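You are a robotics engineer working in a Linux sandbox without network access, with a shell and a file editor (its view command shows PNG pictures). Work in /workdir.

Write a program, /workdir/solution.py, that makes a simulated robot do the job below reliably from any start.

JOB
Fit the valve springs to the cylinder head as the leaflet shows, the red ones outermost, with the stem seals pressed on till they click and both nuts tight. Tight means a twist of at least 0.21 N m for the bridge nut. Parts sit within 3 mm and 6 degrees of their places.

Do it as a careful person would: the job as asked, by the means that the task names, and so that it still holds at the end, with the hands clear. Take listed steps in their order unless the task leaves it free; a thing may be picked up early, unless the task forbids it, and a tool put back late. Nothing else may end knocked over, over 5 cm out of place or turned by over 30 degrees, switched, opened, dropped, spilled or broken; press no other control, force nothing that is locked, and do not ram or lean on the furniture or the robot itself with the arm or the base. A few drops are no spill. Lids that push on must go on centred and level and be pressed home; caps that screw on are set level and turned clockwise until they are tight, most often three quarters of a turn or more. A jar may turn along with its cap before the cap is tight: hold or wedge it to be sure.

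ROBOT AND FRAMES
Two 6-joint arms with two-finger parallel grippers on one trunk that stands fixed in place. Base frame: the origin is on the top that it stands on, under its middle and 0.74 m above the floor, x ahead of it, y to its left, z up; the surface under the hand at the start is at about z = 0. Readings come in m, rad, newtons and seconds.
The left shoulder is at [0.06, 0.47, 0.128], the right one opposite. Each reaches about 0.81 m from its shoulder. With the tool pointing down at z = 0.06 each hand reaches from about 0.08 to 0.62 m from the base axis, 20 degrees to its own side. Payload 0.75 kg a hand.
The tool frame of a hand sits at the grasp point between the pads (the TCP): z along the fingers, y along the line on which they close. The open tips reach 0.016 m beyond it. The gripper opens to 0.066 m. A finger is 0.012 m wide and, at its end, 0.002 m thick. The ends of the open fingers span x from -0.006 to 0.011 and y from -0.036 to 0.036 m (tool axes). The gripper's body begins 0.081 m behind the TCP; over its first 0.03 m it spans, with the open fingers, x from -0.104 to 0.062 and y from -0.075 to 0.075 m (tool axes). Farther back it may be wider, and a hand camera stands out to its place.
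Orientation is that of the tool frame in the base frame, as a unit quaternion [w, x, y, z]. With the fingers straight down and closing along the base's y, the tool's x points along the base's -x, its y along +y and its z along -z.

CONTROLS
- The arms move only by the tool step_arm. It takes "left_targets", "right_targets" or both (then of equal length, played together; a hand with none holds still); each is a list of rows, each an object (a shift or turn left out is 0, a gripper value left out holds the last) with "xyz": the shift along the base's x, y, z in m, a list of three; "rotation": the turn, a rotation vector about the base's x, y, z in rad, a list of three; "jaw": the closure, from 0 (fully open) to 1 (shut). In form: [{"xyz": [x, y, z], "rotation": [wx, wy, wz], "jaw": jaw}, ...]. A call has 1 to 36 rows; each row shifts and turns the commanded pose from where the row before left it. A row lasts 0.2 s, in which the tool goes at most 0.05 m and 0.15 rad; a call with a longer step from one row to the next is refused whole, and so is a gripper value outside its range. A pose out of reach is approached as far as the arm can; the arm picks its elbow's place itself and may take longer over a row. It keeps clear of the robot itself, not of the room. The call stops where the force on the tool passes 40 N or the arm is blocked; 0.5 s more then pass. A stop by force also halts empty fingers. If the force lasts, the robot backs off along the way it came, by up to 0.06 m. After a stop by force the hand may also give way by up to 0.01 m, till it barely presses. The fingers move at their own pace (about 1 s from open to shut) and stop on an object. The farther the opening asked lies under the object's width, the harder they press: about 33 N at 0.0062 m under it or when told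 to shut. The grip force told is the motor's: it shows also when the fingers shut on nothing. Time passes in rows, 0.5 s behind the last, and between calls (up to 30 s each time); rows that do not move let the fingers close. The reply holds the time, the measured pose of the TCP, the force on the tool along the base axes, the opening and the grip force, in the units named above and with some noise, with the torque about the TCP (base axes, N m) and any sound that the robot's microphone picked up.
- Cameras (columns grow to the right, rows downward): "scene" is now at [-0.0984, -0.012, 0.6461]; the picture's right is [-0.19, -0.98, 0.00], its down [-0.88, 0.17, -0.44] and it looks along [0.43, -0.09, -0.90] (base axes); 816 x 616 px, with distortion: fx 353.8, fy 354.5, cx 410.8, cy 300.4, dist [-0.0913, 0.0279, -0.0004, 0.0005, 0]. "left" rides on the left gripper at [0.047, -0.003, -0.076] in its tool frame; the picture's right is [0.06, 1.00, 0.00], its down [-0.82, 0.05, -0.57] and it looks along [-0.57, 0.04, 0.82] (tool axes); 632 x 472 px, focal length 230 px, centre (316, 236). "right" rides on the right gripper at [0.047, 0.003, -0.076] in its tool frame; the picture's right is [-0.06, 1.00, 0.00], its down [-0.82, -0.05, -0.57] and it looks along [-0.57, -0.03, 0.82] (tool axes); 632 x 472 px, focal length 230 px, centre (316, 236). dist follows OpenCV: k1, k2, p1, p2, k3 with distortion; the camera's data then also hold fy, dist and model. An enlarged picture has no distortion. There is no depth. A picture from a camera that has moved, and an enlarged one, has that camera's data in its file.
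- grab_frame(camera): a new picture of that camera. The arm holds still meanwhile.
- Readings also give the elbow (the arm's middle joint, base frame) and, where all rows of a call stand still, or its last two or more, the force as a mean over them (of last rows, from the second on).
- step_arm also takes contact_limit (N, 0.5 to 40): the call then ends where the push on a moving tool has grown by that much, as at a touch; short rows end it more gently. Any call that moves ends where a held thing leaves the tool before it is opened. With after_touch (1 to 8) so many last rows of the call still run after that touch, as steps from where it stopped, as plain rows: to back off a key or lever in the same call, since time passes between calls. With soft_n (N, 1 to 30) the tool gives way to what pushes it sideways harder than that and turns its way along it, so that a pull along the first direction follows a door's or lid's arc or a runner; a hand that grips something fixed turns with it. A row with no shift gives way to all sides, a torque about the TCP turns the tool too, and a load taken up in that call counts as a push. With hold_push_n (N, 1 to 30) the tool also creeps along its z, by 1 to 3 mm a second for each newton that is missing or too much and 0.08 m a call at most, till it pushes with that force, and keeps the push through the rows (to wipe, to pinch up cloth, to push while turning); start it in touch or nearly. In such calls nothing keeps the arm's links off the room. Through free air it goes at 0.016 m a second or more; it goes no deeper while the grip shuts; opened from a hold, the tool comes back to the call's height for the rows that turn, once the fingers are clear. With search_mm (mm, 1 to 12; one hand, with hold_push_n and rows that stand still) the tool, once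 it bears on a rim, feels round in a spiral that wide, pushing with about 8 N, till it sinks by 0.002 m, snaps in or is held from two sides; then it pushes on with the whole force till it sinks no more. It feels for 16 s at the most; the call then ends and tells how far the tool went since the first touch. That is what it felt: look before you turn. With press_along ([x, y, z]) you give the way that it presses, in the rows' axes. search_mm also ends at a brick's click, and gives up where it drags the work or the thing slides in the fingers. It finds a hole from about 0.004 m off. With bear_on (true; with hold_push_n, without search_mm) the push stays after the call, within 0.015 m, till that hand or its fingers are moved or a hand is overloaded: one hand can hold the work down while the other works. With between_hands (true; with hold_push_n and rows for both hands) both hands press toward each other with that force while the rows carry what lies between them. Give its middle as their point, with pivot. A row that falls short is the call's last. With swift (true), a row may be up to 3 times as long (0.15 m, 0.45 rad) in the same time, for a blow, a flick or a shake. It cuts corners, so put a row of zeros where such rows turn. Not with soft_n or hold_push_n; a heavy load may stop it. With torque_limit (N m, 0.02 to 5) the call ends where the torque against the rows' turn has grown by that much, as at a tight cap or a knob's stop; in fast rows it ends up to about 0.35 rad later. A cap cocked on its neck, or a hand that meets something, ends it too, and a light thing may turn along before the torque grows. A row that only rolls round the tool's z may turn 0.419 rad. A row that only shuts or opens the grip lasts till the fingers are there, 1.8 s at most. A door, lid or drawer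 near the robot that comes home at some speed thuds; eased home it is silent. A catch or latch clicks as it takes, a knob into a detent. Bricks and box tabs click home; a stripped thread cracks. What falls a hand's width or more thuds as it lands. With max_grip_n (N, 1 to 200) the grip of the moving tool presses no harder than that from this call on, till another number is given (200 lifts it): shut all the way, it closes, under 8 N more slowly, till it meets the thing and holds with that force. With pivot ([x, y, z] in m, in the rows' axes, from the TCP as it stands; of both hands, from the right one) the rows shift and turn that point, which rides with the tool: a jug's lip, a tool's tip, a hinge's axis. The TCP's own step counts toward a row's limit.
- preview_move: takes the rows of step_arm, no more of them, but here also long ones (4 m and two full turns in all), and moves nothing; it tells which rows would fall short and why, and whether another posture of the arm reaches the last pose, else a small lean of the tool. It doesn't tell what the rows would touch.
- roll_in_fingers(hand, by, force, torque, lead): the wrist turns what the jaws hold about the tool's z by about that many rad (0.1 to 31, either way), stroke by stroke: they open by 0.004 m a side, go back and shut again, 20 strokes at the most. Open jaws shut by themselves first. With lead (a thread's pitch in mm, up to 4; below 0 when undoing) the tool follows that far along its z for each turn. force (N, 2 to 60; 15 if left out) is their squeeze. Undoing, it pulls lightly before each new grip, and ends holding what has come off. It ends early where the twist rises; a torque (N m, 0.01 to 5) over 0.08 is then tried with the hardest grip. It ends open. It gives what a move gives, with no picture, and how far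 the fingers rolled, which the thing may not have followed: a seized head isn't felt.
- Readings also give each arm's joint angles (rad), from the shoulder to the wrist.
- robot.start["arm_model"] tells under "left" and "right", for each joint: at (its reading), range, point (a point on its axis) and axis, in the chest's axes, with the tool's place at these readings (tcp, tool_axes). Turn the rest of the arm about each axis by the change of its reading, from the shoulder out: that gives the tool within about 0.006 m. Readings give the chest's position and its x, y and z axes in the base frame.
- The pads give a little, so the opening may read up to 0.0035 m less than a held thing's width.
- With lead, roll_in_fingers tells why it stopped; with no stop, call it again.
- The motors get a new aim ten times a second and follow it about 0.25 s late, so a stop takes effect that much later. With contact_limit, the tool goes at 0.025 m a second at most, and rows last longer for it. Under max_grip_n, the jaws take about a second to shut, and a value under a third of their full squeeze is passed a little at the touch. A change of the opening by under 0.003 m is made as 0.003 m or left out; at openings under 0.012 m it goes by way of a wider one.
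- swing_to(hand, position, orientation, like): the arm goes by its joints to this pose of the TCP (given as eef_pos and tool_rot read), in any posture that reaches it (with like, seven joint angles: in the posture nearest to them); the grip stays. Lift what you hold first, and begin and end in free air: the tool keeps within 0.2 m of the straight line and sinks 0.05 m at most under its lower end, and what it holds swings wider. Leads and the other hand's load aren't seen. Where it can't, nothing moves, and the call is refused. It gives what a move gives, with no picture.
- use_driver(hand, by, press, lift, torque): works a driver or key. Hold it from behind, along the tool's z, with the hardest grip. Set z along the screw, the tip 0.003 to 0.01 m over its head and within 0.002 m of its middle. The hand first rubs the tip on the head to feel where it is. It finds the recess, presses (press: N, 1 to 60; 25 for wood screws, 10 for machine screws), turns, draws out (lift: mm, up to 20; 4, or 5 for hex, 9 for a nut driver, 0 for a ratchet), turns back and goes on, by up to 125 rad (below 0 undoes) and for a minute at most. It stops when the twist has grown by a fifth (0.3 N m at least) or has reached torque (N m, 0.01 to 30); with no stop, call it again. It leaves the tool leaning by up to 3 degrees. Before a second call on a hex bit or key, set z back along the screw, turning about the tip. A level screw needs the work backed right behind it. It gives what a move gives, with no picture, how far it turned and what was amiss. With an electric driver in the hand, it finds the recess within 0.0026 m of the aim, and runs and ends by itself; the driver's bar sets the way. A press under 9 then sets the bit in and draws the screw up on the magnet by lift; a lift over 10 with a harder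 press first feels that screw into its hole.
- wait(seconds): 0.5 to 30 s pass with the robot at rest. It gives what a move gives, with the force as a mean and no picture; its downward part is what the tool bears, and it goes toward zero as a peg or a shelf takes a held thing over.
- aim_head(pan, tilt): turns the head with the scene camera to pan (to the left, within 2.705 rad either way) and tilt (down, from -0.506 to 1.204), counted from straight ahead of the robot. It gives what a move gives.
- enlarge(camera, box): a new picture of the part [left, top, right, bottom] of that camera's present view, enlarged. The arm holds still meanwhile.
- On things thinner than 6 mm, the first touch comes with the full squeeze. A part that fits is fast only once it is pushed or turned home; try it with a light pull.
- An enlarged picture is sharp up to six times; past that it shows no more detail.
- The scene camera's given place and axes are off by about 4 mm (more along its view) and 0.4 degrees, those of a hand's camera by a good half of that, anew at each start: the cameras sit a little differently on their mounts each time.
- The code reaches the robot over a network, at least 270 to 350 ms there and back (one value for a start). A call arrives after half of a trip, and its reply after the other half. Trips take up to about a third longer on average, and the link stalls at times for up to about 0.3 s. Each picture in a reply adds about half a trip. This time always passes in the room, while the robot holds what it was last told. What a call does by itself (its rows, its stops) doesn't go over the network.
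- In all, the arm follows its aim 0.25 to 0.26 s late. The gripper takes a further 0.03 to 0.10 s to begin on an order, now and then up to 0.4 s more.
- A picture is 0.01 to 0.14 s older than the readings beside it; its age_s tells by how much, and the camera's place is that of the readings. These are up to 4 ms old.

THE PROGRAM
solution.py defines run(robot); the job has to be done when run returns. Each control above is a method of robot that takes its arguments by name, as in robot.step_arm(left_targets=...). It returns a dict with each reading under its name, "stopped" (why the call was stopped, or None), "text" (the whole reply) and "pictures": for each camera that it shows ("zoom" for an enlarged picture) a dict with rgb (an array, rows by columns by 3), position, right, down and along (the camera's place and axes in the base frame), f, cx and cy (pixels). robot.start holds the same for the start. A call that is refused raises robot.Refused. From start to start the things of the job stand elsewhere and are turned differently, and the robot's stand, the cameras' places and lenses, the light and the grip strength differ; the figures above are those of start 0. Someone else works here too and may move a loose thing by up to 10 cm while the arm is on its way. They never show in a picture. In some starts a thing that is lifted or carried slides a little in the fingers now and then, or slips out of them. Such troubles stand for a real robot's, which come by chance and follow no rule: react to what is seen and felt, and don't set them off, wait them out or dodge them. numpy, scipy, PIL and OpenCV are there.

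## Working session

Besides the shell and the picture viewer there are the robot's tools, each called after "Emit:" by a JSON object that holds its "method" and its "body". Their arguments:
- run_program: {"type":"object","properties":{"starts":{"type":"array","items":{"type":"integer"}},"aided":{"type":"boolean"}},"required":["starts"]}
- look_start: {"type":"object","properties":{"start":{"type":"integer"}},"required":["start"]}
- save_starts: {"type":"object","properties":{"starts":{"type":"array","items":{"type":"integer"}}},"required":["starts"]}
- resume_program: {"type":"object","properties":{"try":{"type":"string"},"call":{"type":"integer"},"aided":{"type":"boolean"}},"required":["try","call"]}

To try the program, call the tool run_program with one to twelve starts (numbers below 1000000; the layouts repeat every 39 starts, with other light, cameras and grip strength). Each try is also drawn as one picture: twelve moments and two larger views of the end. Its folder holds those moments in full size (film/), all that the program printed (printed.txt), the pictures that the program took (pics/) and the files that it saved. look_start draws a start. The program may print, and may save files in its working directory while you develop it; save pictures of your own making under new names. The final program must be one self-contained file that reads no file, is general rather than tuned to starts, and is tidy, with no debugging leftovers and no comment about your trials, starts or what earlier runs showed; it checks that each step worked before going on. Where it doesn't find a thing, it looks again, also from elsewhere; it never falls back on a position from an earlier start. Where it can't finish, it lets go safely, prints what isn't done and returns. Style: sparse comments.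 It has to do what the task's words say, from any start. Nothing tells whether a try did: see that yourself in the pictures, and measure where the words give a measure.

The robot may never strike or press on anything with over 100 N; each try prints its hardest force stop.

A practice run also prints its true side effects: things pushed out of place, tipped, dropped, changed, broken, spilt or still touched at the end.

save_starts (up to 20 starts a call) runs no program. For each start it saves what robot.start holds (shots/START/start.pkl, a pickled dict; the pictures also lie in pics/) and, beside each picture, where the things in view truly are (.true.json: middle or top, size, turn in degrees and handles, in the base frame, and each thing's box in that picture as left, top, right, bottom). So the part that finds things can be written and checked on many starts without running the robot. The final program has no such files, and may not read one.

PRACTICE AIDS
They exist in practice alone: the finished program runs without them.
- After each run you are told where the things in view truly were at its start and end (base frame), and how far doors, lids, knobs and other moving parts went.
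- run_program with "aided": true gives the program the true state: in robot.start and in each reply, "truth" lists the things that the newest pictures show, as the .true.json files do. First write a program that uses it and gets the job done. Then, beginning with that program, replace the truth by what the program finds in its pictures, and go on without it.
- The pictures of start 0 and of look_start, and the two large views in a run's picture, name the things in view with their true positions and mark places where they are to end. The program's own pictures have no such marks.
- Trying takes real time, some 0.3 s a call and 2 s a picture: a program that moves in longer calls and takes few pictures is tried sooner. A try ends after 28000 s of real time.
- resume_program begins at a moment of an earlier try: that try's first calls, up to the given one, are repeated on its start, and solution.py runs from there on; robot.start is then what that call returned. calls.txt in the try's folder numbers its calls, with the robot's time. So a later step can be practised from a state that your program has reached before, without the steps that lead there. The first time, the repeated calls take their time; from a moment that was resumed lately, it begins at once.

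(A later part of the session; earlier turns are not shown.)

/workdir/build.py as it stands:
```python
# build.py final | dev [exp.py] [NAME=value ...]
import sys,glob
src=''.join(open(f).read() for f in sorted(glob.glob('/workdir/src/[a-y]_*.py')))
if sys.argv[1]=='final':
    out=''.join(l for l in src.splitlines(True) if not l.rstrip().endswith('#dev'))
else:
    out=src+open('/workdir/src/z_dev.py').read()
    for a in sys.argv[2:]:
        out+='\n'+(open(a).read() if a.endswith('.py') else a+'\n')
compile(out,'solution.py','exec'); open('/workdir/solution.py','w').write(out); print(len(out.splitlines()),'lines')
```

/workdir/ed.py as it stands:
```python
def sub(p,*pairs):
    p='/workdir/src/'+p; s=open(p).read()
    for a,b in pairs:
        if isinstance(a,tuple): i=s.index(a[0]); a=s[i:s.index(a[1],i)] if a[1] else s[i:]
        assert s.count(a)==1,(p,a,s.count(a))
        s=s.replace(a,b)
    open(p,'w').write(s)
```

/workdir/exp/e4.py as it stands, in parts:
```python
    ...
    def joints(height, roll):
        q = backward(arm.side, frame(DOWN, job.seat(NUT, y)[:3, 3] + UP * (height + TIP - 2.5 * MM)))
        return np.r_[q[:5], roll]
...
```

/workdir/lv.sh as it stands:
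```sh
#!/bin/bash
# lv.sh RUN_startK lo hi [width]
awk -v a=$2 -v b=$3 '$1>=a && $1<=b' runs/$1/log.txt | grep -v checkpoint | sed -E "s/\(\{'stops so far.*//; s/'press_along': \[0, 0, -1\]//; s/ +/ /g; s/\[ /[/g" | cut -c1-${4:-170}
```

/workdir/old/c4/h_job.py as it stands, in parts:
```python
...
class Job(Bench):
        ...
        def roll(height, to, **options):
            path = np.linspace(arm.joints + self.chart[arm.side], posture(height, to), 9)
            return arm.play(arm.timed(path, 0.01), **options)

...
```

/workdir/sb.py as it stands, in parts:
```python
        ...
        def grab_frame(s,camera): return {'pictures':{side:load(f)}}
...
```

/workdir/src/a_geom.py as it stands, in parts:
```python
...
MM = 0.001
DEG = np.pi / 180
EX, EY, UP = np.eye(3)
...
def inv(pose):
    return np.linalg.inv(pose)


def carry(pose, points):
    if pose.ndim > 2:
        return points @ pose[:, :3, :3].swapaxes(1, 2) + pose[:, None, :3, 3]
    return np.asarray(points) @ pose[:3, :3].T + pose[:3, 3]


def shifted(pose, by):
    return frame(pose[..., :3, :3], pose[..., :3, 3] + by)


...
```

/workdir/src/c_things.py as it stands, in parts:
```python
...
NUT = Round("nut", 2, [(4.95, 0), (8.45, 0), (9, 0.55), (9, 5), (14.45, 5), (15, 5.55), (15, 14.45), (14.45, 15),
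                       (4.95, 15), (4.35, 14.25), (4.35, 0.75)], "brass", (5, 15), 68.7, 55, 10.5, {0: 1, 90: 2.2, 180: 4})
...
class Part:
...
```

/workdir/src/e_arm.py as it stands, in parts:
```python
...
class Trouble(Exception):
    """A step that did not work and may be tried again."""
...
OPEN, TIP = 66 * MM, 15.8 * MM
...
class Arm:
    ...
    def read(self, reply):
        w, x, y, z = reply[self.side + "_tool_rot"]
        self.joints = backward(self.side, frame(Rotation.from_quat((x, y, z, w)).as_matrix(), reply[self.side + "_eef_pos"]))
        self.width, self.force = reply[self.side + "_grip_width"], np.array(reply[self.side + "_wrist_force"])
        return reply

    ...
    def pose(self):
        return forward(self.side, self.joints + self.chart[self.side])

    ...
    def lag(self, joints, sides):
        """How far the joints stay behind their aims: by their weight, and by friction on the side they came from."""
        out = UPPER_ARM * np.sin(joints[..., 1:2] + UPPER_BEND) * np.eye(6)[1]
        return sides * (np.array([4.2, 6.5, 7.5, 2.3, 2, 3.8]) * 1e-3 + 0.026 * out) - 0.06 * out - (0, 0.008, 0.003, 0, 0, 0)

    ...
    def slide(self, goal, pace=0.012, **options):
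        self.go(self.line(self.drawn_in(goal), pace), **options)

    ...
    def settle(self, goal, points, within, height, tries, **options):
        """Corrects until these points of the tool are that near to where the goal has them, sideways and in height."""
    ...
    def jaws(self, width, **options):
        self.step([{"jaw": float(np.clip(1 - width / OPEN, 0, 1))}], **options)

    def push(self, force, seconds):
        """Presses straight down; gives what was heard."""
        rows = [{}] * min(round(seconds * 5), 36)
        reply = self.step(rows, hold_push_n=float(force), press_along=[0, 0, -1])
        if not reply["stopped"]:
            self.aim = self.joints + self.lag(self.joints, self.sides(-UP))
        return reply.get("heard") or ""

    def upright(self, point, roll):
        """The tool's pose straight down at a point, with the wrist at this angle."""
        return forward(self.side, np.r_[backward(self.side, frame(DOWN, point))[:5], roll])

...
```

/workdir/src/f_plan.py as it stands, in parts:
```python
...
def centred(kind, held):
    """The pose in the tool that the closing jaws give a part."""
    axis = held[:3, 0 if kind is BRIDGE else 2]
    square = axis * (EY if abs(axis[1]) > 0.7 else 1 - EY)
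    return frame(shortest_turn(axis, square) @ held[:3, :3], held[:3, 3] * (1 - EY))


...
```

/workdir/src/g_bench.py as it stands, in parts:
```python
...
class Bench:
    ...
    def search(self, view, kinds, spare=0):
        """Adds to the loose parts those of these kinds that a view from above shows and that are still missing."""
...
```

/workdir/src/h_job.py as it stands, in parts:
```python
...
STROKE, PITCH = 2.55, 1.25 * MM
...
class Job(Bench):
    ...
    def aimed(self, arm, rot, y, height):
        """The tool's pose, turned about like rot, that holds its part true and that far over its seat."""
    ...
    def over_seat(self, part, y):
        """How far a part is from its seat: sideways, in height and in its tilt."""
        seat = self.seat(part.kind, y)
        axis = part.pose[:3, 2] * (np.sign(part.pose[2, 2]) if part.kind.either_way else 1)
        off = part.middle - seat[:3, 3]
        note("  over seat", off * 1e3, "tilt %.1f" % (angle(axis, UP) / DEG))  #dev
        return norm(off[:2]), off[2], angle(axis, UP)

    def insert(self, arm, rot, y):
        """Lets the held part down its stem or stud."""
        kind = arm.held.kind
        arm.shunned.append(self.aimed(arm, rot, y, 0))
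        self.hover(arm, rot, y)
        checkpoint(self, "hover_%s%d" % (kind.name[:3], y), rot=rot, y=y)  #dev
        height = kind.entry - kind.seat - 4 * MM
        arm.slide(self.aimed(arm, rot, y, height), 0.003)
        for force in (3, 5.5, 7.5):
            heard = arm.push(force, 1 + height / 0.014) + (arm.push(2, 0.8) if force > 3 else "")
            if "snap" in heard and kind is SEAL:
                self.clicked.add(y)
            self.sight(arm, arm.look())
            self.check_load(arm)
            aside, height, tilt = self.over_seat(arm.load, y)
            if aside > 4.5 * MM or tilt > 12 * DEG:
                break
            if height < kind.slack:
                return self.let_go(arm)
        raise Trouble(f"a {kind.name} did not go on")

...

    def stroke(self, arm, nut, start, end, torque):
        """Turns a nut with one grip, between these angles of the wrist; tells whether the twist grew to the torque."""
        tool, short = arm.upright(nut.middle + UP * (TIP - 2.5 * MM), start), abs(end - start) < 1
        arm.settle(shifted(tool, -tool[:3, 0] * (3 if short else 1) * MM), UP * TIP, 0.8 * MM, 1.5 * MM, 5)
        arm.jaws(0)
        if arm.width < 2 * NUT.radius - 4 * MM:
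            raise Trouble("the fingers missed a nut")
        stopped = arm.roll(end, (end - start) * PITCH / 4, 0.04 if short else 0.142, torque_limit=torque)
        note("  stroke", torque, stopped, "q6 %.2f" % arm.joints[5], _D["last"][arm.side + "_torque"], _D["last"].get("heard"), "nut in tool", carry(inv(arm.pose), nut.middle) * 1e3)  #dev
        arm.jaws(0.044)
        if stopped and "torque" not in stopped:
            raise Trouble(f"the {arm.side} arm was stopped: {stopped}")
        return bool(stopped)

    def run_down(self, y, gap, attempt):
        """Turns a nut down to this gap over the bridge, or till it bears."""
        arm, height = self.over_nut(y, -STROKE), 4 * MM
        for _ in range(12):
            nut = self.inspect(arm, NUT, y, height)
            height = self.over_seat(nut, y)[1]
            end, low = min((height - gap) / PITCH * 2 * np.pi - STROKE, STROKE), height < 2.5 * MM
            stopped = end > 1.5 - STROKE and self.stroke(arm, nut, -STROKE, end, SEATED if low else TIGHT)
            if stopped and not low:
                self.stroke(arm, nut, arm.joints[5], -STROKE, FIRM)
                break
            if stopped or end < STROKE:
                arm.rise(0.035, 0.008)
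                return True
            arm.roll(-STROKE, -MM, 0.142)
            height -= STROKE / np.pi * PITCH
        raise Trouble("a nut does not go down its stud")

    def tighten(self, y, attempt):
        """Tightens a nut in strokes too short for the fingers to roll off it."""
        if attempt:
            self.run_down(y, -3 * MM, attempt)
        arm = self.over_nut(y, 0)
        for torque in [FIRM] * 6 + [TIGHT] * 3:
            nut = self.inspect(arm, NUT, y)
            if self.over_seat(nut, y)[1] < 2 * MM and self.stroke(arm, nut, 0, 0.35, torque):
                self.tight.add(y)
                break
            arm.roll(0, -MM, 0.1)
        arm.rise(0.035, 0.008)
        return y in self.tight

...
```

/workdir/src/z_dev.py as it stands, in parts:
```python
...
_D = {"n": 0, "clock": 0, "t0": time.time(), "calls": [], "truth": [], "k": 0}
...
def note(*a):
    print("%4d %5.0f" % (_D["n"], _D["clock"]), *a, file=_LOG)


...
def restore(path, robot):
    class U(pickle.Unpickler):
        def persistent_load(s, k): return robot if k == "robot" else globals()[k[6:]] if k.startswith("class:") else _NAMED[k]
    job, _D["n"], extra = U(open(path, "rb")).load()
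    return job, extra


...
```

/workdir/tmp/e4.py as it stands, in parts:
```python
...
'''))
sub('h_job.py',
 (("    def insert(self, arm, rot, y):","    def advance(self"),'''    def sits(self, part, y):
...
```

```bash
cd /workdir && cat > tmp/edit2.py <<'E'
from ed import sub
sub('h_job.py',
('''        height = kind.entry - kind.seat - 4 * MM
        arm.slide(self.aimed(arm, rot, y, height), 0.003)
''','''        height = entered = kind.entry - kind.seat - 4 * MM
        arm.slide(self.aimed(arm, rot, y, height), 0.003)
'''),
('''            if aside > 4.5 * MM or tilt > 12 * DEG:
                break
''','''            if aside > (4.5 if height < entered + 2 * MM else 2.2) * MM or tilt > 12 * DEG:
                break
'''),
(('    def stroke(','    def run_down('),'''    def stroke(self, arm, nut, y, start, end, torque):
        """Turns a nut with one grip, between these angles of the wrist; tells whether the twist grew to the torque."""
        tool, short = arm.upright(nut.middle + UP * (TIP - 2.5 * MM), start), abs(end - start) < 1
        arm.settle(shifted(tool, -tool[:3, 0] * (3 if short else 1) * MM), UP * TIP, 0.8 * MM, 1.5 * MM, 5)
        arm.jaws(0)
        if arm.width < 2 * NUT.radius - 4 * MM:
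            raise Trouble("the fingers missed a nut")
        gripped, unthreaded = arm.pose, self.over_seat(nut, y)[1] > 6.3 * MM
        if unthreaded:
            arm.push(1.5, 1.2)
        stopped = arm.roll(end, (end - start) * PITCH / 4, 0.04 if short else 0.142, torque_limit=torque)
        note("  stroke", torque, stopped, "q6 %.2f" % arm.joints[5], _D["last"][arm.side + "_torque"], _D["last"].get("heard"), "nut in tool", carry(inv(arm.pose), nut.middle) * 1e3)  #dev
        if unthreaded and arm.pose[2, 3] > gripped[2, 3] + 3 * MM:
            arm.held = Part(NUT, centred(NUT, inv(gripped) @ nut.pose))
            self.fitted.remove((NUT, y))
            raise Trouble("a nut came off its stud")
        arm.jaws(0.044)
        if stopped and "torque" not in stopped:
            raise Trouble(f"the {arm.side} arm was stopped: {stopped}")
        return bool(stopped)

'''),
('self.stroke(arm, nut, -STROKE, end,','self.stroke(arm, nut, y, -STROKE, end,'),
('self.stroke(arm, nut, arm.joints[5],','self.stroke(arm, nut, y, arm.joints[5],'),
('self.stroke(arm, nut, 0, 0.35','self.stroke(arm, nut, y, 0, 0.35'))
E
./py tmp/edit2.py; ./py build.py dev
```

```text
2093 lines
```

Emit:
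{"method": "run_program", "body": {"starts": [20,18,14,19,23,27,28,32], "aided": true}}

```text
start 20: the program ran to its end; ended at 1475 s after 768 calls; force stops 0; side effects: none; picture: runs/026_start20/film.png
truly, at the start (base frame, m): red valve spring middle [0.329, 0.273, 0.034], turned -98.0 degrees; spring retainer middle [0.309, -0.338, 0.019], turned -25.0 degrees; blue valve spring middle [0.224, 0.257, 0.034], turned 115.0 degrees; spring retainer middle [0.238, -0.255, 0.005], turned 36.0 degrees; blue valve spring middle [0.301, 0.215, 0.034], turned -91.0 degrees; spring retainer middle [0.245, -0.391, 0.008], turned 28.0 degrees; red valve spring middle [0.321, 0.17, 0.034], turned 53.0 degrees; spring retainer middle [0.347, -0.483, 0.019], turned 23.0 degrees; spring bridge middle [0.421, -0.47, 0.017], turned 101.0 degrees; stem seal middle [0.316, 0.121, 0.007], turned 52.0 degrees; stem seal middle [0.256, 0.375, 0.007], turned -152.0 degrees; stem seal middle [0.251, 0.141, 0.021], turned 130.0 degrees; stem seal middle [0.266, 0.226, 0.021], turned 1.0 degrees; bridge nut middle [0.242, -0.472, 0.01], turned -99.0 degrees; bridge nut middle [0.404, -0.258, 0.022], turned 119.0 degrees; twin head middle [0.275, -0.05, 0.071], turned -90.0 degrees
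truly, at the end (base frame, m): red valve spring middle [0.275, -0.125, 0.092], turned -170.0 degrees; spring retainer middle [0.275, -0.024, 0.112], turned 5.0 degrees; blue valve spring middle [0.275, -0.025, 0.092], turned 94.0 degrees; spring retainer middle [0.276, 0.026, 0.112], turned 80.0 degrees; blue valve spring middle [0.275, -0.075, 0.092], turned -110.0 degrees; spring retainer middle [0.274, -0.074, 0.112], turned 142.0 degrees; red valve spring middle [0.275, 0.026, 0.092], turned 32.0 degrees; spring retainer middle [0.276, -0.124, 0.112], turned 81.0 degrees; spring bridge middle [0.275, -0.05, 0.122], turned -90.0 degrees; bridge nut middle [0.275, 0.063, 0.134], turned -168.0 degrees; bridge nut middle [0.275, -0.163, 0.134], turned 70.0 degrees; retainer board middle [0.335, -0.378, 0.011], turned -90.0 degrees; spring board middle [0.272, 0.242, 0.01], turned -91.0 degrees
All parts are fitted and both nuts are tight.

start 18: the program ran to its end; ended at 1612 s after 851 calls; force stops 0; side effects: none; picture: runs/026_start18/film.png
truly, at the start (base frame, m): red valve spring middle [0.264, 0.372, 0.034], turned -174.0 degrees; spring retainer middle [0.38, -0.339, 0.005], turned -12.0 degrees; blue valve spring middle [0.209, 0.393, 0.02], turned -58.0 degrees; spring retainer middle [0.166, -0.24, 0.005], turned 159.0 degrees; blue valve spring middle [0.263, 0.249, 0.034], turned -41.0 degrees; spring retainer middle [0.175, -0.195, 0.008], turned 29.0 degrees; red valve spring middle [0.339, 0.213, 0.02], turned 25.0 degrees; spring retainer middle [0.25, -0.421, 0.019], turned -120.0 degrees; spring bridge middle [0.317, -0.328, 0.019], turned -91.0 degrees; stem seal middle [0.278, 0.196, 0.021], turned 34.0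 degrees; stem seal middle [0.303, 0.38, 0.021], turned 27.0 degrees; stem seal middle [0.206, 0.283, 0.021], turned 163.0 degrees; stem seal middle [0.216, 0.174, 0.021], turned 82.0 degrees; bridge nut middle [0.172, -0.411, 0.014], turned 94.0 degrees; bridge nut middle [0.247, -0.243, 0.022], turned -138.0 degrees; twin head middle [0.225, 0.0, 0.071], turned -90.0 degrees
truly, at the end (base frame, m): red valve spring middle [0.224, -0.08, 0.092], turned 100.0 degrees; spring retainer middle [0.225, 0.02, 0.112], turned 19.0 degrees; blue valve spring middle [0.225, -0.03, 0.092], turned -29.0 degrees; spring retainer middle [0.224, -0.079, 0.112], turned -135.0 degrees; blue valve spring middle [0.225, 0.02, 0.092], turned -71.0 degrees; spring retainer middle [0.225, -0.03, 0.112], turned -78.0 degrees; red valve spring middle [0.225, 0.071, 0.092], turned 1.0 degrees; spring retainer middle [0.225, 0.07, 0.112], turned 168.0 degrees; spring bridge middle [0.225, -0.004, 0.122], turned -91.0 degrees; bridge nut middle [0.225, 0.108, 0.134], turned 77.0 degrees; bridge nut middle [0.224, -0.118, 0.134], turned -177.0 degrees; retainer board middle [0.262, -0.326, 0.011], turned -91.0 degrees; spring board middle [0.261, 0.276, 0.01], turned -87.0 degrees
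All parts are fitted and both nuts are tight.

start 14: the program ran to its end; ended at 1554 s after 824 calls; force stops 0; side effects: none; picture: runs/026_start14/film.png
truly, at the start (base frame, m): red valve spring middle [0.329, 0.378, 0.034], turned -14.0 degrees; spring retainer middle [0.268, -0.183, 0.005], turned 156.0 degrees; blue valve spring middle [0.374, 0.354, 0.034], turned -99.0 degrees; spring retainer middle [0.372, -0.17, 0.008], turned 60.0 degrees; blue valve spring middle [0.32, 0.322, 0.034], turned -113.0 degrees; spring retainer middle [0.273, -0.296, 0.007], turned 135.0 degrees; red valve spring middle [0.349, 0.2, 0.034], turned -99.0 degrees; spring retainer middle [0.286, -0.391, 0.019], turned 155.0 degrees; spring bridge middle [0.415, -0.401, 0.019], turned -88.0 degrees; stem seal middle [0.429, 0.355, 0.007], turned 160.0 degrees; stem seal middle [0.304, 0.232, 0.021], turned 40.0 degrees; stem seal middle [0.396, 0.231, 0.007], turned 47.0 degrees; stem seal middle [0.286, 0.361, 0.021], turned 79.0 degrees; bridge nut middle [0.305, -0.461, 0.011], turned -158.0 degrees; bridge nut middle [0.473, -0.192, 0.008], turned 178.0 degrees; retainer board middle [0.365, -0.315, 0.011], turned -90.0 degrees
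truly, at the end (base frame, m): red valve spring middle [0.324, 0.075, 0.092], turned -52.0 degrees; spring retainer middle [0.325, 0.075, 0.112], turned -167.0 degrees; blue valve spring middle [0.326, -0.025, 0.092], turned -152.0 degrees; blue valve spring middle [0.325, 0.025, 0.092], turned -146.0 degrees; spring retainer middle [0.325, -0.075, 0.112], turned -126.0 degrees; red valve spring middle [0.326, -0.075, 0.092], turned -106.0 degrees; spring bridge middle [0.325, -0.001, 0.122], turned -90.0 degrees; stem seal middle [0.325, -0.075, 0.085], turned 51.0 degrees; bridge nut middle [0.325, -0.113, 0.134], turned 112.0 degrees; bridge nut middle [0.325, 0.113, 0.134], turned -97.0 degrees; retainer board middle [0.365, -0.315, 0.011], turned -90.0 degrees; spring board middle [0.332, 0.282, 0.01], turned -99.0 degrees
All parts are fitted and both nuts are tight.

start 19: the program ran to its end; ended at 1810 s after 942 calls; force stops 0; side effects: none; picture: runs/026_start19/film.png
truly, at the start (base frame, m): red valve spring middle [0.245, 0.343, 0.013], turned 55.0 degrees; spring retainer middle [0.478, -0.396, 0.005], turned -44.0 degrees; blue valve spring middle [0.328, 0.146, 0.034], turned -69.0 degrees; spring retainer middle [0.338, -0.331, 0.019], turned -40.0 degrees; blue valve spring middle [0.343, 0.214, 0.034], turned -27.0 degrees; spring retainer middle [0.302, -0.514, 0.005], turned -100.0 degrees; red valve spring middle [0.436, 0.16, 0.013], turned 88.0 degrees; spring retainer middle [0.338, -0.277, 0.019], turned -83.0 degrees; spring bridge middle [0.42, -0.365, 0.019], turned -90.0 degrees; stem seal middle [0.282, 0.297, 0.021], turned 149.0 degrees; stem seal middle [0.382, 0.299, 0.021], turned 103.0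 degrees; stem seal middle [0.271, 0.115, 0.007], turned 126.0 degrees; stem seal middle [0.25, 0.173, 0.007], turned 58.0 degrees; bridge nut middle [0.262, -0.425, 0.008], turned -49.0 degrees; bridge nut middle [0.249, -0.501, 0.008], turned 156.0 degrees; twin head middle [0.325, -0.05, 0.071], turned -90.0 degrees
truly, at the end (base frame, m): red valve spring middle [0.325, 0.025, 0.092], turned 170.0 degrees; spring retainer middle [0.326, -0.124, 0.112], turned -12.0 degrees; blue valve spring middle [0.325, -0.075, 0.092], turned -77.0 degrees; spring retainer middle [0.326, 0.025, 0.112], turned -9.0 degrees; blue valve spring middle [0.325, -0.024, 0.092], turned -48.0 degrees; red valve spring middle [0.325, -0.124, 0.092], turned 54.0 degrees; spring bridge middle [0.325, -0.05, 0.122], turned -90.0 degrees; bridge nut middle [0.325, -0.163, 0.134], turned -151.0 degrees; bridge nut middle [0.325, 0.063, 0.134], turned 77.0 degrees; retainer board middle [0.365, -0.365, 0.011], turned -90.0 degrees; spring board middle [0.34, 0.24, 0.01], turned -90.0 degrees
All parts are fitted and both nuts are tight.

start 23: the program ran to its end; ended at 1455 s after 792 calls; force stops 0; side effects: none; picture: runs/026_start23/film.png
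truly, at the start (base frame, m): red valve spring middle [0.345, 0.27, 0.034], turned 108.0 degrees; spring retainer middle [0.316, -0.233, 0.019], turned -117.0 degrees; blue valve spring middle [0.282, 0.406, 0.034], turned 134.0 degrees; spring retainer middle [0.285, -0.131, 0.019], turned 91.0 degrees; blue valve spring middle [0.314, 0.323, 0.034], turned -88.0 degrees; spring retainer middle [0.251, -0.182, 0.019], turned -48.0 degrees; red valve spring middle [0.294, 0.259, 0.034], turned 31.0 degrees; spring retainer middle [0.42, -0.257, 0.005], turned 58.0 degrees; spring bridge middle [0.37, -0.265, 0.019], turned -90.0 degrees; stem seal middle [0.201, 0.343, 0.007], turned -26.0 degrees; stem seal middle [0.363, 0.431, 0.007], turned 14.0 degrees; stem seal middle [0.267, 0.476, 0.007], turned 71.0 degrees; stem seal middle [0.258, 0.306, 0.021], turned 18.0 degrees; bridge nut middle [0.241, -0.372, 0.022], turned 53.0 degrees; bridge nut middle [0.306, -0.327, 0.022], turned 109.0 degrees; retainer board middle [0.315, -0.265, 0.011], turned -90.0 degrees
truly, at the end (base frame, m): red valve spring middle [0.275, 0.125, 0.092], turned 74.0 degrees; spring retainer middle [0.274, 0.024, 0.112], turned -101.0 degrees; blue valve spring middle [0.275, 0.075, 0.092], turned 82.0 degrees; spring retainer middle [0.275, 0.125, 0.112], turned 135.0 degrees; blue valve spring middle [0.275, 0.025, 0.092], turned -119.0 degrees; spring retainer middle [0.274, 0.076, 0.112], turned -35.0 degrees; red valve spring middle [0.275, -0.025, 0.092], turned 6.0 degrees; spring retainer middle [0.275, -0.025, 0.112], turned 86.0 degrees; spring bridge middle [0.275, 0.049, 0.122], turned -90.0 degrees; bridge nut middle [0.275, 0.163, 0.134], turned 161.0 degrees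; bridge nut middle [0.275, -0.063, 0.134], turned 89.0 degrees; spring board middle [0.283, 0.348, 0.01], turned -88.0 degrees; retainer board middle [0.315, -0.265, 0.011], turned -90.0 degrees
All parts are fitted and both nuts are tight.

start 27: the program ran to its end; ended at 1608 s after 852 calls; force stops 0; side effects: none; picture: runs/026_start27/film.png
truly, at the start (base frame, m): red valve spring middle [0.283, 0.383, 0.034], turned -105.0 degrees; spring retainer middle [0.362, -0.39, 0.019], turned -91.0 degrees; blue valve spring middle [0.355, 0.17, 0.013], turned -171.0 degrees; spring retainer middle [0.269, -0.299, 0.008], turned 162.0 degrees; blue valve spring middle [0.246, 0.219, 0.013], turned -92.0 degrees; spring retainer middle [0.344, -0.44, 0.019], turned -138.0 degrees; red valve spring middle [0.3, 0.271, 0.034], turned -25.0 degrees; spring retainer middle [0.341, -0.243, 0.019], turned 141.0 degrees; spring bridge middle [0.469, -0.27, 0.005], turned 91.0 degrees; stem seal middle [0.409, 0.407, 0.007], turned -45.0 degrees; stem seal middle [0.376, 0.233, 0.021], turned -123.0 degrees; stem seal middle [0.407, 0.278, 0.007], turned 117.0 degrees; stem seal middle [0.25, 0.329, 0.007], turned 78.0 degrees; bridge nut middle [0.408, -0.255, 0.022], turned 45.0 degrees; bridge nut middle [0.28, -0.458, 0.011], turned -5.0 degrees; retainer board middle [0.358, -0.311, 0.011], turned -92.0 degrees
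truly, at the end (base frame, m): red valve spring middle [0.325, 0.075, 0.092], turned -148.0 degrees; blue valve spring middle [0.325, 0.026, 0.092], turned -135.0 degrees; spring retainer middle [0.325, -0.074, 0.112], turned 172.0 degrees; blue valve spring middle [0.325, -0.024, 0.092], turned 141.0 degrees; red valve spring middle [0.325, -0.074, 0.092], turned -30.0 degrees; spring retainer middle [0.326, 0.076, 0.112], turned -176.0 degrees; spring bridge middle [0.325, -0.001, 0.122], turned 90.0 degrees; stem seal middle [0.325, -0.075, 0.085], turned 161.0 degrees; bridge nut middle [0.325, -0.113, 0.134], turned 13.0 degrees; bridge nut middle [0.325, 0.113, 0.134], turned 79.0 degrees; retainer board middle [0.358, -0.311, 0.011], turned -92.0 degrees; spring board middle [0.337, 0.298, 0.01], turned -92.0 degrees
All parts are fitted and both nuts are tight.

start 28: the program ran to its end; ended at 1540 s after 799 calls; force stops 0; side effects: none; picture: runs/026_start28/film.png
truly, at the start (base frame, m): red valve spring middle [0.297, 0.238, 0.034], turned -110.0 degrees; spring retainer middle [0.214, -0.298, 0.019], turned -139.0 degrees; blue valve spring middle [0.23, 0.213, 0.034], turned -66.0 degrees; spring retainer middle [0.363, -0.486, 0.008], turned -150.0 degrees; blue valve spring middle [0.334, 0.306, 0.013], turned 79.0 degrees; spring retainer middle [0.308, -0.234, 0.008], turned -9.0 degrees; red valve spring middle [0.236, 0.273, 0.034], turned 38.0 degrees; spring retainer middle [0.242, -0.445, 0.019], turned 122.0 degrees; spring bridge middle [0.353, -0.344, 0.016], turned 11.0 degrees; stem seal middle [0.313, 0.153, 0.007], turned -99.0 degrees; stem seal middle [0.205, 0.336, 0.021], turned -154.0 degrees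; stem seal middle [0.263, 0.106, 0.007], turned 51.0 degrees; stem seal middle [0.166, 0.307, 0.007], turned 21.0 degrees; bridge nut middle [0.33, -0.433, 0.022], turned -103.0 degrees; bridge nut middle [0.297, -0.289, 0.022], turned -6.0 degrees; valve spring leaflet middle [0.511, -0.021, 0.133], turned -86.0 degrees
truly, at the end (base frame, m): red valve spring middle [0.224, -0.125, 0.092], turned -176.0 degrees; spring retainer middle [0.225, 0.026, 0.112], turned -107.0 degrees; blue valve spring middle [0.225, -0.075, 0.092], turned -91.0 degrees; spring retainer middle [0.224, -0.125, 0.112], turned -58.0 degrees; blue valve spring middle [0.225, -0.026, 0.092], turned 118.0 degrees; spring retainer middle [0.224, -0.074, 0.112], turned 37.0 degrees; red valve spring middle [0.225, 0.025, 0.092], turned 15.0 degrees; spring retainer middle [0.225, -0.026, 0.112], turned 178.0 degrees; spring bridge middle [0.225, -0.051, 0.122], turned 90.0 degrees; bridge nut middle [0.225, 0.063, 0.134], turned -98.0 degrees; bridge nut middle [0.225, -0.163, 0.134], turned -25.0 degrees; retainer board middle [0.247, -0.375, 0.011], turned -78.0 degrees; spring board middle [0.238, 0.242, 0.01], turned -89.0 degrees
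All parts are fitted and both nuts are tight.

start 32: the program ran to its end; ended at 1415 s after 762 calls; force stops 0; side effects: none; picture: runs/026_start32/film.png
truly, at the start (base frame, m): red valve spring middle [0.237, 0.334, 0.013], turned 97.0 degrees; spring retainer middle [0.358, -0.331, 0.019], turned -54.0 degrees; blue valve spring middle [0.428, 0.25, 0.013], turned -92.0 degrees; spring retainer middle [0.327, -0.4, 0.019], turned -16.0 degrees; blue valve spring middle [0.339, 0.325, 0.034], turned 21.0 degrees; spring retainer middle [0.297, -0.304, 0.008], turned -106.0 degrees; red valve spring middle [0.413, 0.367, 0.02], turned -81.0 degrees; spring retainer middle [0.359, -0.136, 0.019], turned -157.0 degrees; spring bridge middle [0.457, -0.185, 0.016], turned -84.0 degrees; stem seal middle [0.266, 0.441, 0.007], turned 173.0 degrees; stem seal middle [0.387, 0.488, 0.007], turned -17.0 degrees; stem seal middle [0.315, 0.378, 0.021], turned 152.0 degrees; stem seal middle [0.305, 0.441, 0.021], turned -65.0 degrees; bridge nut middle [0.276, -0.196, 0.01], turned 0.0 degrees; bridge nut middle [0.399, -0.37, 0.022], turned -81.0 degrees; spring board middle [0.34, 0.34, 0.01], turned -90.0 degrees
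truly, at the end (base frame, m): red valve spring middle [0.325, -0.026, 0.092], turned -180.0 degrees; blue valve spring middle [0.325, 0.075, 0.092], turned 26.0 degrees; spring retainer middle [0.326, 0.126, 0.112], turned -15.0 degrees; blue valve spring middle [0.325, 0.025, 0.092], turned -13.0 degrees; spring retainer middle [0.325, -0.026, 0.112], turned -20.0 degrees; red valve spring middle [0.326, 0.125, 0.092], turned -125.0 degrees; spring bridge middle [0.325, 0.049, 0.122], turned -90.0 degrees; bridge nut middle [0.325, -0.063, 0.134], turned -7.0 degrees; bridge nut middle [0.325, 0.163, 0.134], turned -89.0 degrees; spring board middle [0.34, 0.34, 0.01], turned -90.0 degrees; retainer board middle [0.384, -0.266, 0.011], turned -81.0 degrees
All parts are fitted and both nuts are tight.
```

```bash
cd /workdir; for k in 20 18 14 19 23 27 28 32; do echo "== $k"; grep -E "TROUBLE|thud|crack|REFUSED|Error|stopped in" runs/026_start$k/log.txt | grep -v "torque grew" | sed -E 's/ +/ /g; s/.*(stopped in.{0,90}).*/  \1/' | cut -c1-140; done
```

```text
== 20
== 18
  stopped in row 10 (right hand)': 'the held thing left the tool; the commanded pose is now the measur
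 351 593 TROUBLE a retainer slipped out of the right hand
 472 789 TROUBLE the right hand met something
 591 1024 TROUBLE a nut did not go on
== 14
 465 774 TROUBLE a retainer did not go on
 679 1224 TROUBLE a nut came off its stud
== 19
 77 151 TROUBLE the fingers missed a seal
 98 183 TROUBLE the fingers missed a seal
  stopped in row 12 (left hand)': 'the held thing left the tool; the commanded pose is now the measure
 395 713 TROUBLE a red spring slipped out of the left hand
  stopped in row 21 (right hand)': 'the held thing left the tool; the commanded pose is now the measur
 675 1210 TROUBLE a nut slipped out of the right hand
== 23
== 27
  stopped in row 31 (left hand)': 'the held thing left the tool; the commanded pose is now the measure
 55 108 TROUBLE a seal slipped out of the left hand
  stopped in row 7 (left hand)': 'the held thing left the tool; the commanded pose is now the measured
 375 664 TROUBLE a blue spring slipped out of the left hand
  stopped in row 8 (right hand)': 'the held thing left the tool; the commanded pose is now the measure
 585 1003 TROUBLE a nut slipped out of the right hand
== 28
 46 91 TROUBLE a seal is no longer where it was
 501 867 TROUBLE a retainer did not go on
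== 32
```

```bash
cd /workdir && ./lv.sh 026_start14 668 690 180 | cut -c1-190; echo; ./lv.sh 026_start18 464 474 180
```

```text
 668 1197 > step l 20 [-73.4 361.3 101. ] pos [254.3 472.2 299. ] F [2.6 -0.1 2.4] w 43.8 
 669 1205 > step r 36 [71.2 359.2 -107.2] pos [326.2 -117.3 188.9] F [-1.8 -3.9 -1.5] w 43.6 
 670 1206 > step r 3 [-2.9 6.1 -3. ] pos [323.1 -111.2 185.8] F [-2.5 -3.4 -0.9] w 43.6 
 671 1206 sight head 0.61 7 [-0.15 2.79 0.78 0.24 0.43 0.16]
 672 1206 TRUTH bridge nut [0.325, -0.113, 0.142] tilt 0
 672 1206 recheck nut 0.30 [321.3 -112.1 142.2] t0 moved [0.88 1.86 3.72]
 672 1206 over seat [0.82 1.84 7.72] tilt 0.2
 672 1206 over seat [0.82 1.84 7.72] tilt 0.2
 673 1209 > step r 5 [-1.9 0.7 -25.1] pos [323.6 -107.4 158.5] F [2.7 3.5 1.7] w 43.6 
 674 1211 > step r 2 [2.3 -1.1 -8.8] pos [322.8 -108.6 153.2] F [-2. -2.1 0.4] w 43.6 
 675 1212 > step r 2 [1.3 2.6 14.6] pos [324.3 -107.2 155. ] F [-0.3 -0.1 -1.8] w 43.6 
 676 1213 > step r 1 [0. 0. 0.] 1.0 pos [324.8 -107.2 157.5] F [2.3 3.1 0.1] w 28.2 
 676 1213 over seat [0.82 1.84 7.72] tilt 0.2
 677 1215 > step r 6 [0. 0. 0.] {'hold_push_n': 1.5, } pos [325. -107.5 156.8] F [3.3 1.6 4.1] w 28.2 
 678 1223 > step r 36 [0.4 0.6 4.4] {'torque_limit': 0.22} pos [325.3 -102.9 163.5] F [3.6 4.5 3. ] w 28.2 
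 679 1224 > step r 1 [0. 0. -0.] {'torque_limit': 0.22} pos [325.2 -103.1 163.6] F [4.3 5.1 3.5] w 28.2 
 679 1224 stroke 0.22 None q6 2.53 [-0.06, 0.04, 0.07] None nut in tool [-4.92 -0.37 20.33]
 679 1224 TROUBLE a nut came off its stud
 680 1226 > step l 1 [0. 0. 0.] 0.27575757575757587 pos [252.3 472.8 298.1] F [1.4 0.2 -1.3] w 47.8 
 681 1227 > step r 5 [1.8 -0.1 38.3] pos [324.4 -104. 191.4] F [0.5 0.7 -2.4] w 28.2 
 681 1227 ##### run_down -113 -0.003 attempt 1
 681 1227 ##### advance nut -113 attempt 0
 681 1227 fitting cost 0.0 right lean 1
 682 1234 > step r 28 [-1.2 -6.9 -19.3] pos [324.4 -112.3 185.6] F [-0.7 -2.3 -0.3] w 28.2 
 683 1234 sight head 0.69 7 [-1.87 -0.22 1.03 0.89 -0.21 0.17]
 684 1234 recheck nut 0.31 [323.1 -116.1 171.2] t1 moved [1.2 1.47 0.85]
 684 1234 held [-2.21 0.08 13.44] [0.01 0.01 -1. ] width 28.2
 685 1237 > step r 4 [-2.6 1.5 -15.2] pos [324.7 -110.4 166.7] F [3. 2.7 0.9] w 28.2 
 686 1238 > step r 2 [-1.6 -0.4 1. ] pos [323.6 -110.8 163.7] F [4.1 5.1 1.4] w 28.2 
 687 1240 > step r 2 [-1.2 -0.2 2.8] pos [321.9 -110.1 165.9] F [3.7 5.2 0.1] w 28.2 
 688 1240 sight head 0.71 7 [-1.01 -0.03 0.61 0.88 0.04 0.21]
 689 1240 recheck nut 0.30 [320.8 -114.0 152.0] t0 moved [-0.11 -0.11 0.01]
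 689 1240 held [-2.2 0.08 13.43] [0.01 0.01 -1. ] width 28.2
 690 1243 > step r 5 [0.5 0.1 -11.3] pos [321. -110.9 157.6] F [3.1 4.9 0.8] w 28.2 

 464 777 > step r 6 [17.5 20.2 12.6] pos [197. -100.2 155.1] F [0.2 0.7 1.1] w 38.4 
 465 777 recheck retainer 0.49 [193.2 -101.7 77.8] t1 moved [0.34 -0.12 0.13]
 466 780 > step r 8 [-3.3 1.1 -51. ] {'contact_limit': 18} pos [187.5 -93.2 108.4] F [-1.9 4.7 6.6] w 37.5 
 467 782 > step r 3 [5. -4.9 -2.8] {'contact_limit': 18} pos [187.2 -93.5 107.1] F [-4.1 7.7 6.9] w 37.5 
 468 783 > step r 3 [5.6 -1. 0.8] {'contact_limit': 18} pos [187.4 -93.7 106.8] F [-5.9 5.7 7.5] w 37.0 
 469 785 > step r 4 [5. -2.5 -15.8] {'contact_limit': 18} pos [193.4 -91.7 96.5] F [-5.2 13. 11.8] w 36.8 
 470 786 > step r 3 [0.7 -3.9 -3.5] {'contact_limit': 18} pos [194.1 -92. 94.7] F [-2. 17.3 9.8] w 36.8 
 471 788 > step r 2 [1.2 -4. -2.3] {'contact_limit': 18} pos [194.4 -92. 94.7] F [-3.3 20.2 11.6] w 36.3 
 472 789 > step r 2 [0.7 -3.6 -2.3] {'contact_limit': 18} pos [194.4 -92. 94.7] F [-2.9 24.4 14.1] w 36.3 
 472 789 TROUBLE the right hand met something
 473 790 > step l 1 [0. 0. 0.] 0.32272727272727275 pos [251.2 468.1 300.3] F [-0.5 0.3 -1.6] w 44.9 
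 474 791 > step r 1 [0. 0. 0.] 0.3893939393939394 pos [193.8 -91.7 94.6] F [-5. 22.1 12.4] w 38.0 
```

```bash
cd /workdir && cat > tmp/st.py <<'E'
import re,glob,numpy as np
rows=[]
for f in sorted(glob.glob('runs/02[3-6]_*/log.txt')):
    L=open(f).read().split('\n'); h=None; P=[]; g=None
    for l in L:
        m=re.search(r'over seat \[\s*(\S+)\s+(\S+)\s+([^\s\]]+)',l)
        if m: h=float(m.group(3))
        m=re.search(r'> step (\w) (\d+) \[([^\]]*)\](.*)pos \[([^\]]*)\] F \[([^\]]*)\] w (\S+)',l)
        if m:
            d,p,F=[np.array(m.group(k).split(),float) for k in (3,5,6)]
            if m.group(4).strip().startswith('1.0'): g=p[2]-P[-1][2]
            if 'torque_limit' in m.group(4) and int(m.group(2))>30 and h and h>6.9: rows.append((round(g,1),round(p[2]-P[-1][2],1)))
            P.append(p)
print(len(rows),[(float(a),float(b)) for a,b in sorted(rows)[-14:]])
E
./py tmp/st.py; ls runs/026_start14/cp_run*; cat > exp/e41.py <<'E'
def experiment(robot):
    job, _ = restore("/workdir/runs/026_start14/cp_run_-113-0.0_0.pkl", robot)
    arm = job.arms[1]; arm.read(robot.start); arm.aim = arm.joints + arm.lag(arm.joints, 0)
    z = arm.pose[2, 3]
    print(arm.roll(STROKE, 1.6 * MM, 0.142, torque_limit=0.22, hold_push_n=2.0, press_along=[0, 0, -1]), (arm.pose[2, 3] - z) * 1e3, arm.force, arm.joints[5])
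    r = robot.grab_frame(camera="right")
    print([(t["centre"], t["tilt"]) for t in r["truth"] if "nut" in t["name"]])
    print(open("log.txt").read()[-900:])
E
./py build.py dev exp/e41.py
```

```text
49 [(0.3, -1.2), (0.3, -0.2), (0.4, -0.9), (0.4, -0.9), (0.5, -0.8), (0.5, -0.7), (0.8, -1.0), (0.8, -0.8), (0.8, -0.8), (0.9, -1.1), (1.5, -0.5), (1.6, 5.6), (2.4, -0.1), (2.5, 6.7)]
runs/026_start14/cp_run_-113-0.0_0.pkl
runs/026_start14/cp_run_-113-0.0_1.pkl
runs/026_start14/cp_run_113-0.0_0.pkl
runs/026_start14/cp_run_1130.00_0.pkl
2102 lines
```

Emit:
{"method": "resume_program", "body": {"try": "026_start14", "call": 676, "aided": true}}

```text
start 14: the program ran to its end; ended at 1223 s after 3 calls; force stops 0; side effects: vs nut0 is still touched; picture: runs/027_start14/film.png
truly, at the start (base frame, m): red valve spring middle [0.329, 0.378, 0.034], turned -14.0 degrees; spring retainer middle [0.268, -0.183, 0.005], turned 156.0 degrees; blue valve spring middle [0.374, 0.354, 0.034], turned -99.0 degrees; spring retainer middle [0.372, -0.17, 0.008], turned 60.0 degrees; blue valve spring middle [0.32, 0.322, 0.034], turned -113.0 degrees; spring retainer middle [0.273, -0.296, 0.007], turned 135.0 degrees; red valve spring middle [0.349, 0.2, 0.034], turned -99.0 degrees; spring retainer middle [0.286, -0.391, 0.019], turned 155.0 degrees; spring bridge middle [0.415, -0.401, 0.019], turned -88.0 degrees; stem seal middle [0.429, 0.355, 0.007], turned 160.0 degrees; stem seal middle [0.304, 0.232, 0.021], turned 40.0 degrees; stem seal middle [0.396, 0.231, 0.007], turned 47.0 degrees; stem seal middle [0.286, 0.361, 0.021], turned 79.0 degrees; bridge nut middle [0.305, -0.461, 0.011], turned -158.0 degrees; bridge nut middle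 [0.473, -0.192, 0.008], turned 178.0 degrees; retainer board middle [0.365, -0.315, 0.011], turned -90.0 degrees
truly, at the end (base frame, m): red valve spring middle [0.324, 0.075, 0.092], turned -52.0 degrees; blue valve spring middle [0.326, -0.025, 0.092], turned -152.0 degrees; blue valve spring middle [0.325, 0.025, 0.092], turned -146.0 degrees; spring retainer middle [0.325, -0.075, 0.112], turned -125.0 degrees; red valve spring middle [0.326, -0.075, 0.092], turned -106.0 degrees; spring bridge middle [0.325, -0.001, 0.122], turned -90.0 degrees; stem seal middle [0.325, 0.025, 0.085], turned -7.0 degrees; stem seal middle [0.325, -0.075, 0.085], turned 51.0 degrees; stem seal middle [0.325, 0.075, 0.085], turned -9.0 degrees; stem seal middle [0.325, -0.025, 0.085], turned 36.0 degrees; bridge nut middle [0.325, -0.113, 0.141], turned 76.0 degrees; bridge nut middle [0.325, 0.113, 0.135], turned 136.0 degrees; twin head middle [0.325, 0.0, 0.071], turned -90.0 degrees; retainer board middle [0.365, -0.315, 0.011], turned -90.0 degrees; valve spring leaflet middle [0.608, 0.059, 0.133], turned -86.0 degrees; spring board middle [0.332, 0.282, 0.01], turned -99.0 degrees
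None -1.8595742962775608 [0.1 2.4 4.5] 2.5280079339789685
[([0.325, -0.113, 0.141], 0), ([0.325, 0.113, 0.135], 0)]
 667  1221       > step r 36 [-0.2 -0.3 -2.5] {'torque_limit': 0.22, 'hold_push_n': 2.0, 'press_along': [0, 0, -1]} pos [ 322.6 -106.2  155.7] F [-0.6 -0.1  1.7] w 28.2   
 668  1222       > step r 1 [ 0.  0. -0.] {'torque_limit': 0.22, 'hold_push_n': 2.0, 'press_along': [0, 0, -1]} pos [ 322.9 -106.1  155.7] F [0.1 2.4 4.5] w 28.2
```

```bash
cd /workdir && cat > tmp/edit3.py <<'E'
from ed import sub
sub('h_job.py',
('''        if unthreaded:
            arm.push(1.5, 1.2)
        stopped = arm.roll(end, (end - start) * PITCH / 4, 0.04 if short else 0.142, torque_limit=torque)
''','''        press = {"hold_push_n": 2.0, "press_along": [0, 0, -1]} if unthreaded else {}
        stopped = arm.roll(end, (end - start) * PITCH / 4, 0.04 if short else 0.142, torque_limit=torque, **press)
'''))
E
./py tmp/edit3.py; ./lv.sh 026_start19 60 99 170 | grep -v "sight\|jaw" | cut -c1-160
```

```text
 60 123 > step l 31 [141.1 512.7 227.4] pos [248.4 461.5 299. ] F [0.5 -0.4 -3. ] w 26.2 
 61 128 > step r 22 [-147.7 413.7 -232.5] pos [110. -78.1 71.5] F [0.2 -0.6 2. ] w 50.0 
 63 128 recheck seal 0.16 [101.0 -45.4 7.4] t90 moved [1.81 5.34 -2.3 ]
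 64 132 > step r 6 [-3. -20.2 -22.5] pos [102.5 -97.8 43.8] F [0.6 3.6 -0.4] w 50.0 
 66 132 recheck seal 0.23 [102.2 -46.2 7.3] t90 moved [1.19 -0.77 -0.12]
 66 132 over seat [-223.66 75.85 -77.18] tilt 90.5
 66 132 grip seal tilt 90 lean 53 [3.8 0. 12.9] cost 1.5 [1.2 4.4 5.6 inf]
 67 135 > step r 1 [0. 0. 0.] 0.5878787878787879 pos [102.2 -98.1 43.9] F [-0.6 2.2 -1.4] w 27.0 
 68 140 > step r 21 [-42.2 47.8 -17.2] pos [63.5 -48.5 32.8] F [1.1 1.4 2. ] w 27.0 
 69 140 recheck seal 0.32 [101.9 -48.4 5.0] t90 moved [-0.32 -2.22 -2.29]
 70 142 > step r 2 [-0.5 -2.9 -3.6] pos [63.4 -51.7 28.9] F [-0.1 -0.5 2.2] w 27.0 
 71 143 > step r 3 [6.2 16. -5. ] {'contact_limit': 18} pos [63.3 -52.1 27.4] F [1. -2.9 1.1] w 27.0 
 72 144 > step r 3 [2.8 6.6 -4.4] {'contact_limit': 18} pos [63.4 -52.3 26.8] F [0.6 -2.4 0.9] w 27.0 
 73 146 > step r 3 [2.8 6.7 -4. ] {'contact_limit': 18} pos [63. -52.2 25.4] F [0. -2.6 1.6] w 27.0 
 74 147 > step r 3 [3. 6.6 -3.2] {'contact_limit': 18} pos [62.9 -52.2 25.3] F [-0.4 -2. 0.9] w 27.0 
 75 148 > step r 3 [3.1 6.6 -3.1] {'contact_limit': 18} pos [62.6 -51.8 25.6] F [-0.6 -2.2 1.6] w 27.0 
 75 148 miss [5.85 10.54 -5.24 8.47 -0.06 -4.55]
 76 149 > step r 1 [0. 0. 0.] 1.0 pos [62. -51.1 26. ] F [-1.2 -1.2 1.9] w 0.0 
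 76 149 closed 0.0 force [-1.2 -1.2 1.9]
 77 151 > step r 1 [0. 0. 0.] 0.5878787878787879 pos [62.9 -51.3 25.9] F [0.2 -2.1 1.5] w 27.0 
 77 151 TROUBLE the fingers missed a seal
 78 152 > step l 1 [0. 0. 0.] 0.5424242424242425 pos [248.1 462.3 301.7] F [1.4 0.1 0.9] w 30.2 
 79 153 > step r 1 [0. 0. 0.] 0.5303030303030303 pos [63.7 -51.3 26. ] F [0.6 -1.5 1.5] w 30.9 
 80 155 > step r 5 [-0.1 -3.4 41.4] pos [66.4 -55.7 61.3] F [0.5 1. -2.6] w 30.9 
 80 155 ##### advance seal -75 attempt 2
 81 156 > step r 1 [0. 0. 0.] 0.24242424242424243 pos [65. -55.7 61.7] F [0.5 0.9 -2.5] w 50.0 
 82 161 > step r 19 [46. -19.6 -3.8] pos [107.2 -75.3 62.4] F [-1.5 -4.9 0.1] w 50.0 
 84 161 recheck seal 0.15 [100.9 -45.4 7.4] t90 moved [-0.96 3.05 2.33]
 85 165 > step r 7 [-24.3 -17.6 -9.7] pos [86.8 -89.9 50. ] F [0.2 5.2 -1. ] w 50.0 
 87 165 recheck seal 0.21 [101.3 -47.0 7.3] t90 moved [0.46 -1.62 -0.06]
 87 165 over seat [-224.49 75.07 -77.2 ] tilt 90.3
 87 165 grip seal tilt 90 lean 53 [3.8 0. 12.9] cost 3.3 [1.2 5. 6.2 inf]
 88 168 > step r 1 [0. 0. 0.] 0.5878787878787879 pos [86.6 -90. 50.4] F [0.7 3.2 0.3] w 27.0 
 89 172 > step r 14 [-24.5 39.2 -23.3] pos [61.9 -48.4 37. ] F [0.4 1.3 2. ] w 27.0 
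 90 172 recheck seal 0.33 [101.6 -48.6 4.9] t90 moved [0.24 -1.63 -2.39]
 91 174 > step r 2 [0.4 -2.7 -7.6] pos [61. -51.2 29.2] F [-0.9 0.9 2.1] w 27.0 
 92 175 > step r 3 [7.8 15.3 -5.4] {'contact_limit': 18} pos [60. -51.7 27.4] F [-0.4 -0.9 1.8] w 27.0 
 93 176 > step r 3 [4.7 6.3 -4.4] {'contact_limit': 18} pos [60.4 -51.7 27. ] F [0. -1.4 1.2] w 27.0 
 94 178 > step r 3 [4.4 6.3 -4.2] {'contact_limit': 18} pos [60.9 -51.5 26.7] F [-0.2 -1. 1.2] w 27.0 
 95 179 > step r 3 [4.1 6.2 -4. ] {'contact_limit': 18} pos [61.1 -51.4 26.4] F [0.6 -2.5 2.7] w 27.0 
 96 180 > step r 3 [4. 6.1 -3.8] {'contact_limit': 18} pos [61.5 -51. 26.5] F [0. -1.8 0.8] w 27.0 
 96 180 miss [6.32 9.52 -6.24 -1.31 0.47 -10.23]
 97 182 > step r 1 [0. 0. 0.] 1.0 pos [62.7 -51.6 25.9] F [1.4 -1.3 1.3] w 0.0 
 97 182 closed 0.0 force [1.4 -1.3 1.3]
 98 183 > step r 1 [0. 0. 0.] 0.5878787878787879 pos [62.7 -51.5 25.9] F [0.5 -1.3 0.7] w 27.0 
 98 183 TROUBLE the fingers missed a seal
 99 184 > step l 1 [0. 0. 0.] 0.4818181818181818 pos [248.2 462.3 302.1] F [2.2 0.2 1.6] w 34.2 
```

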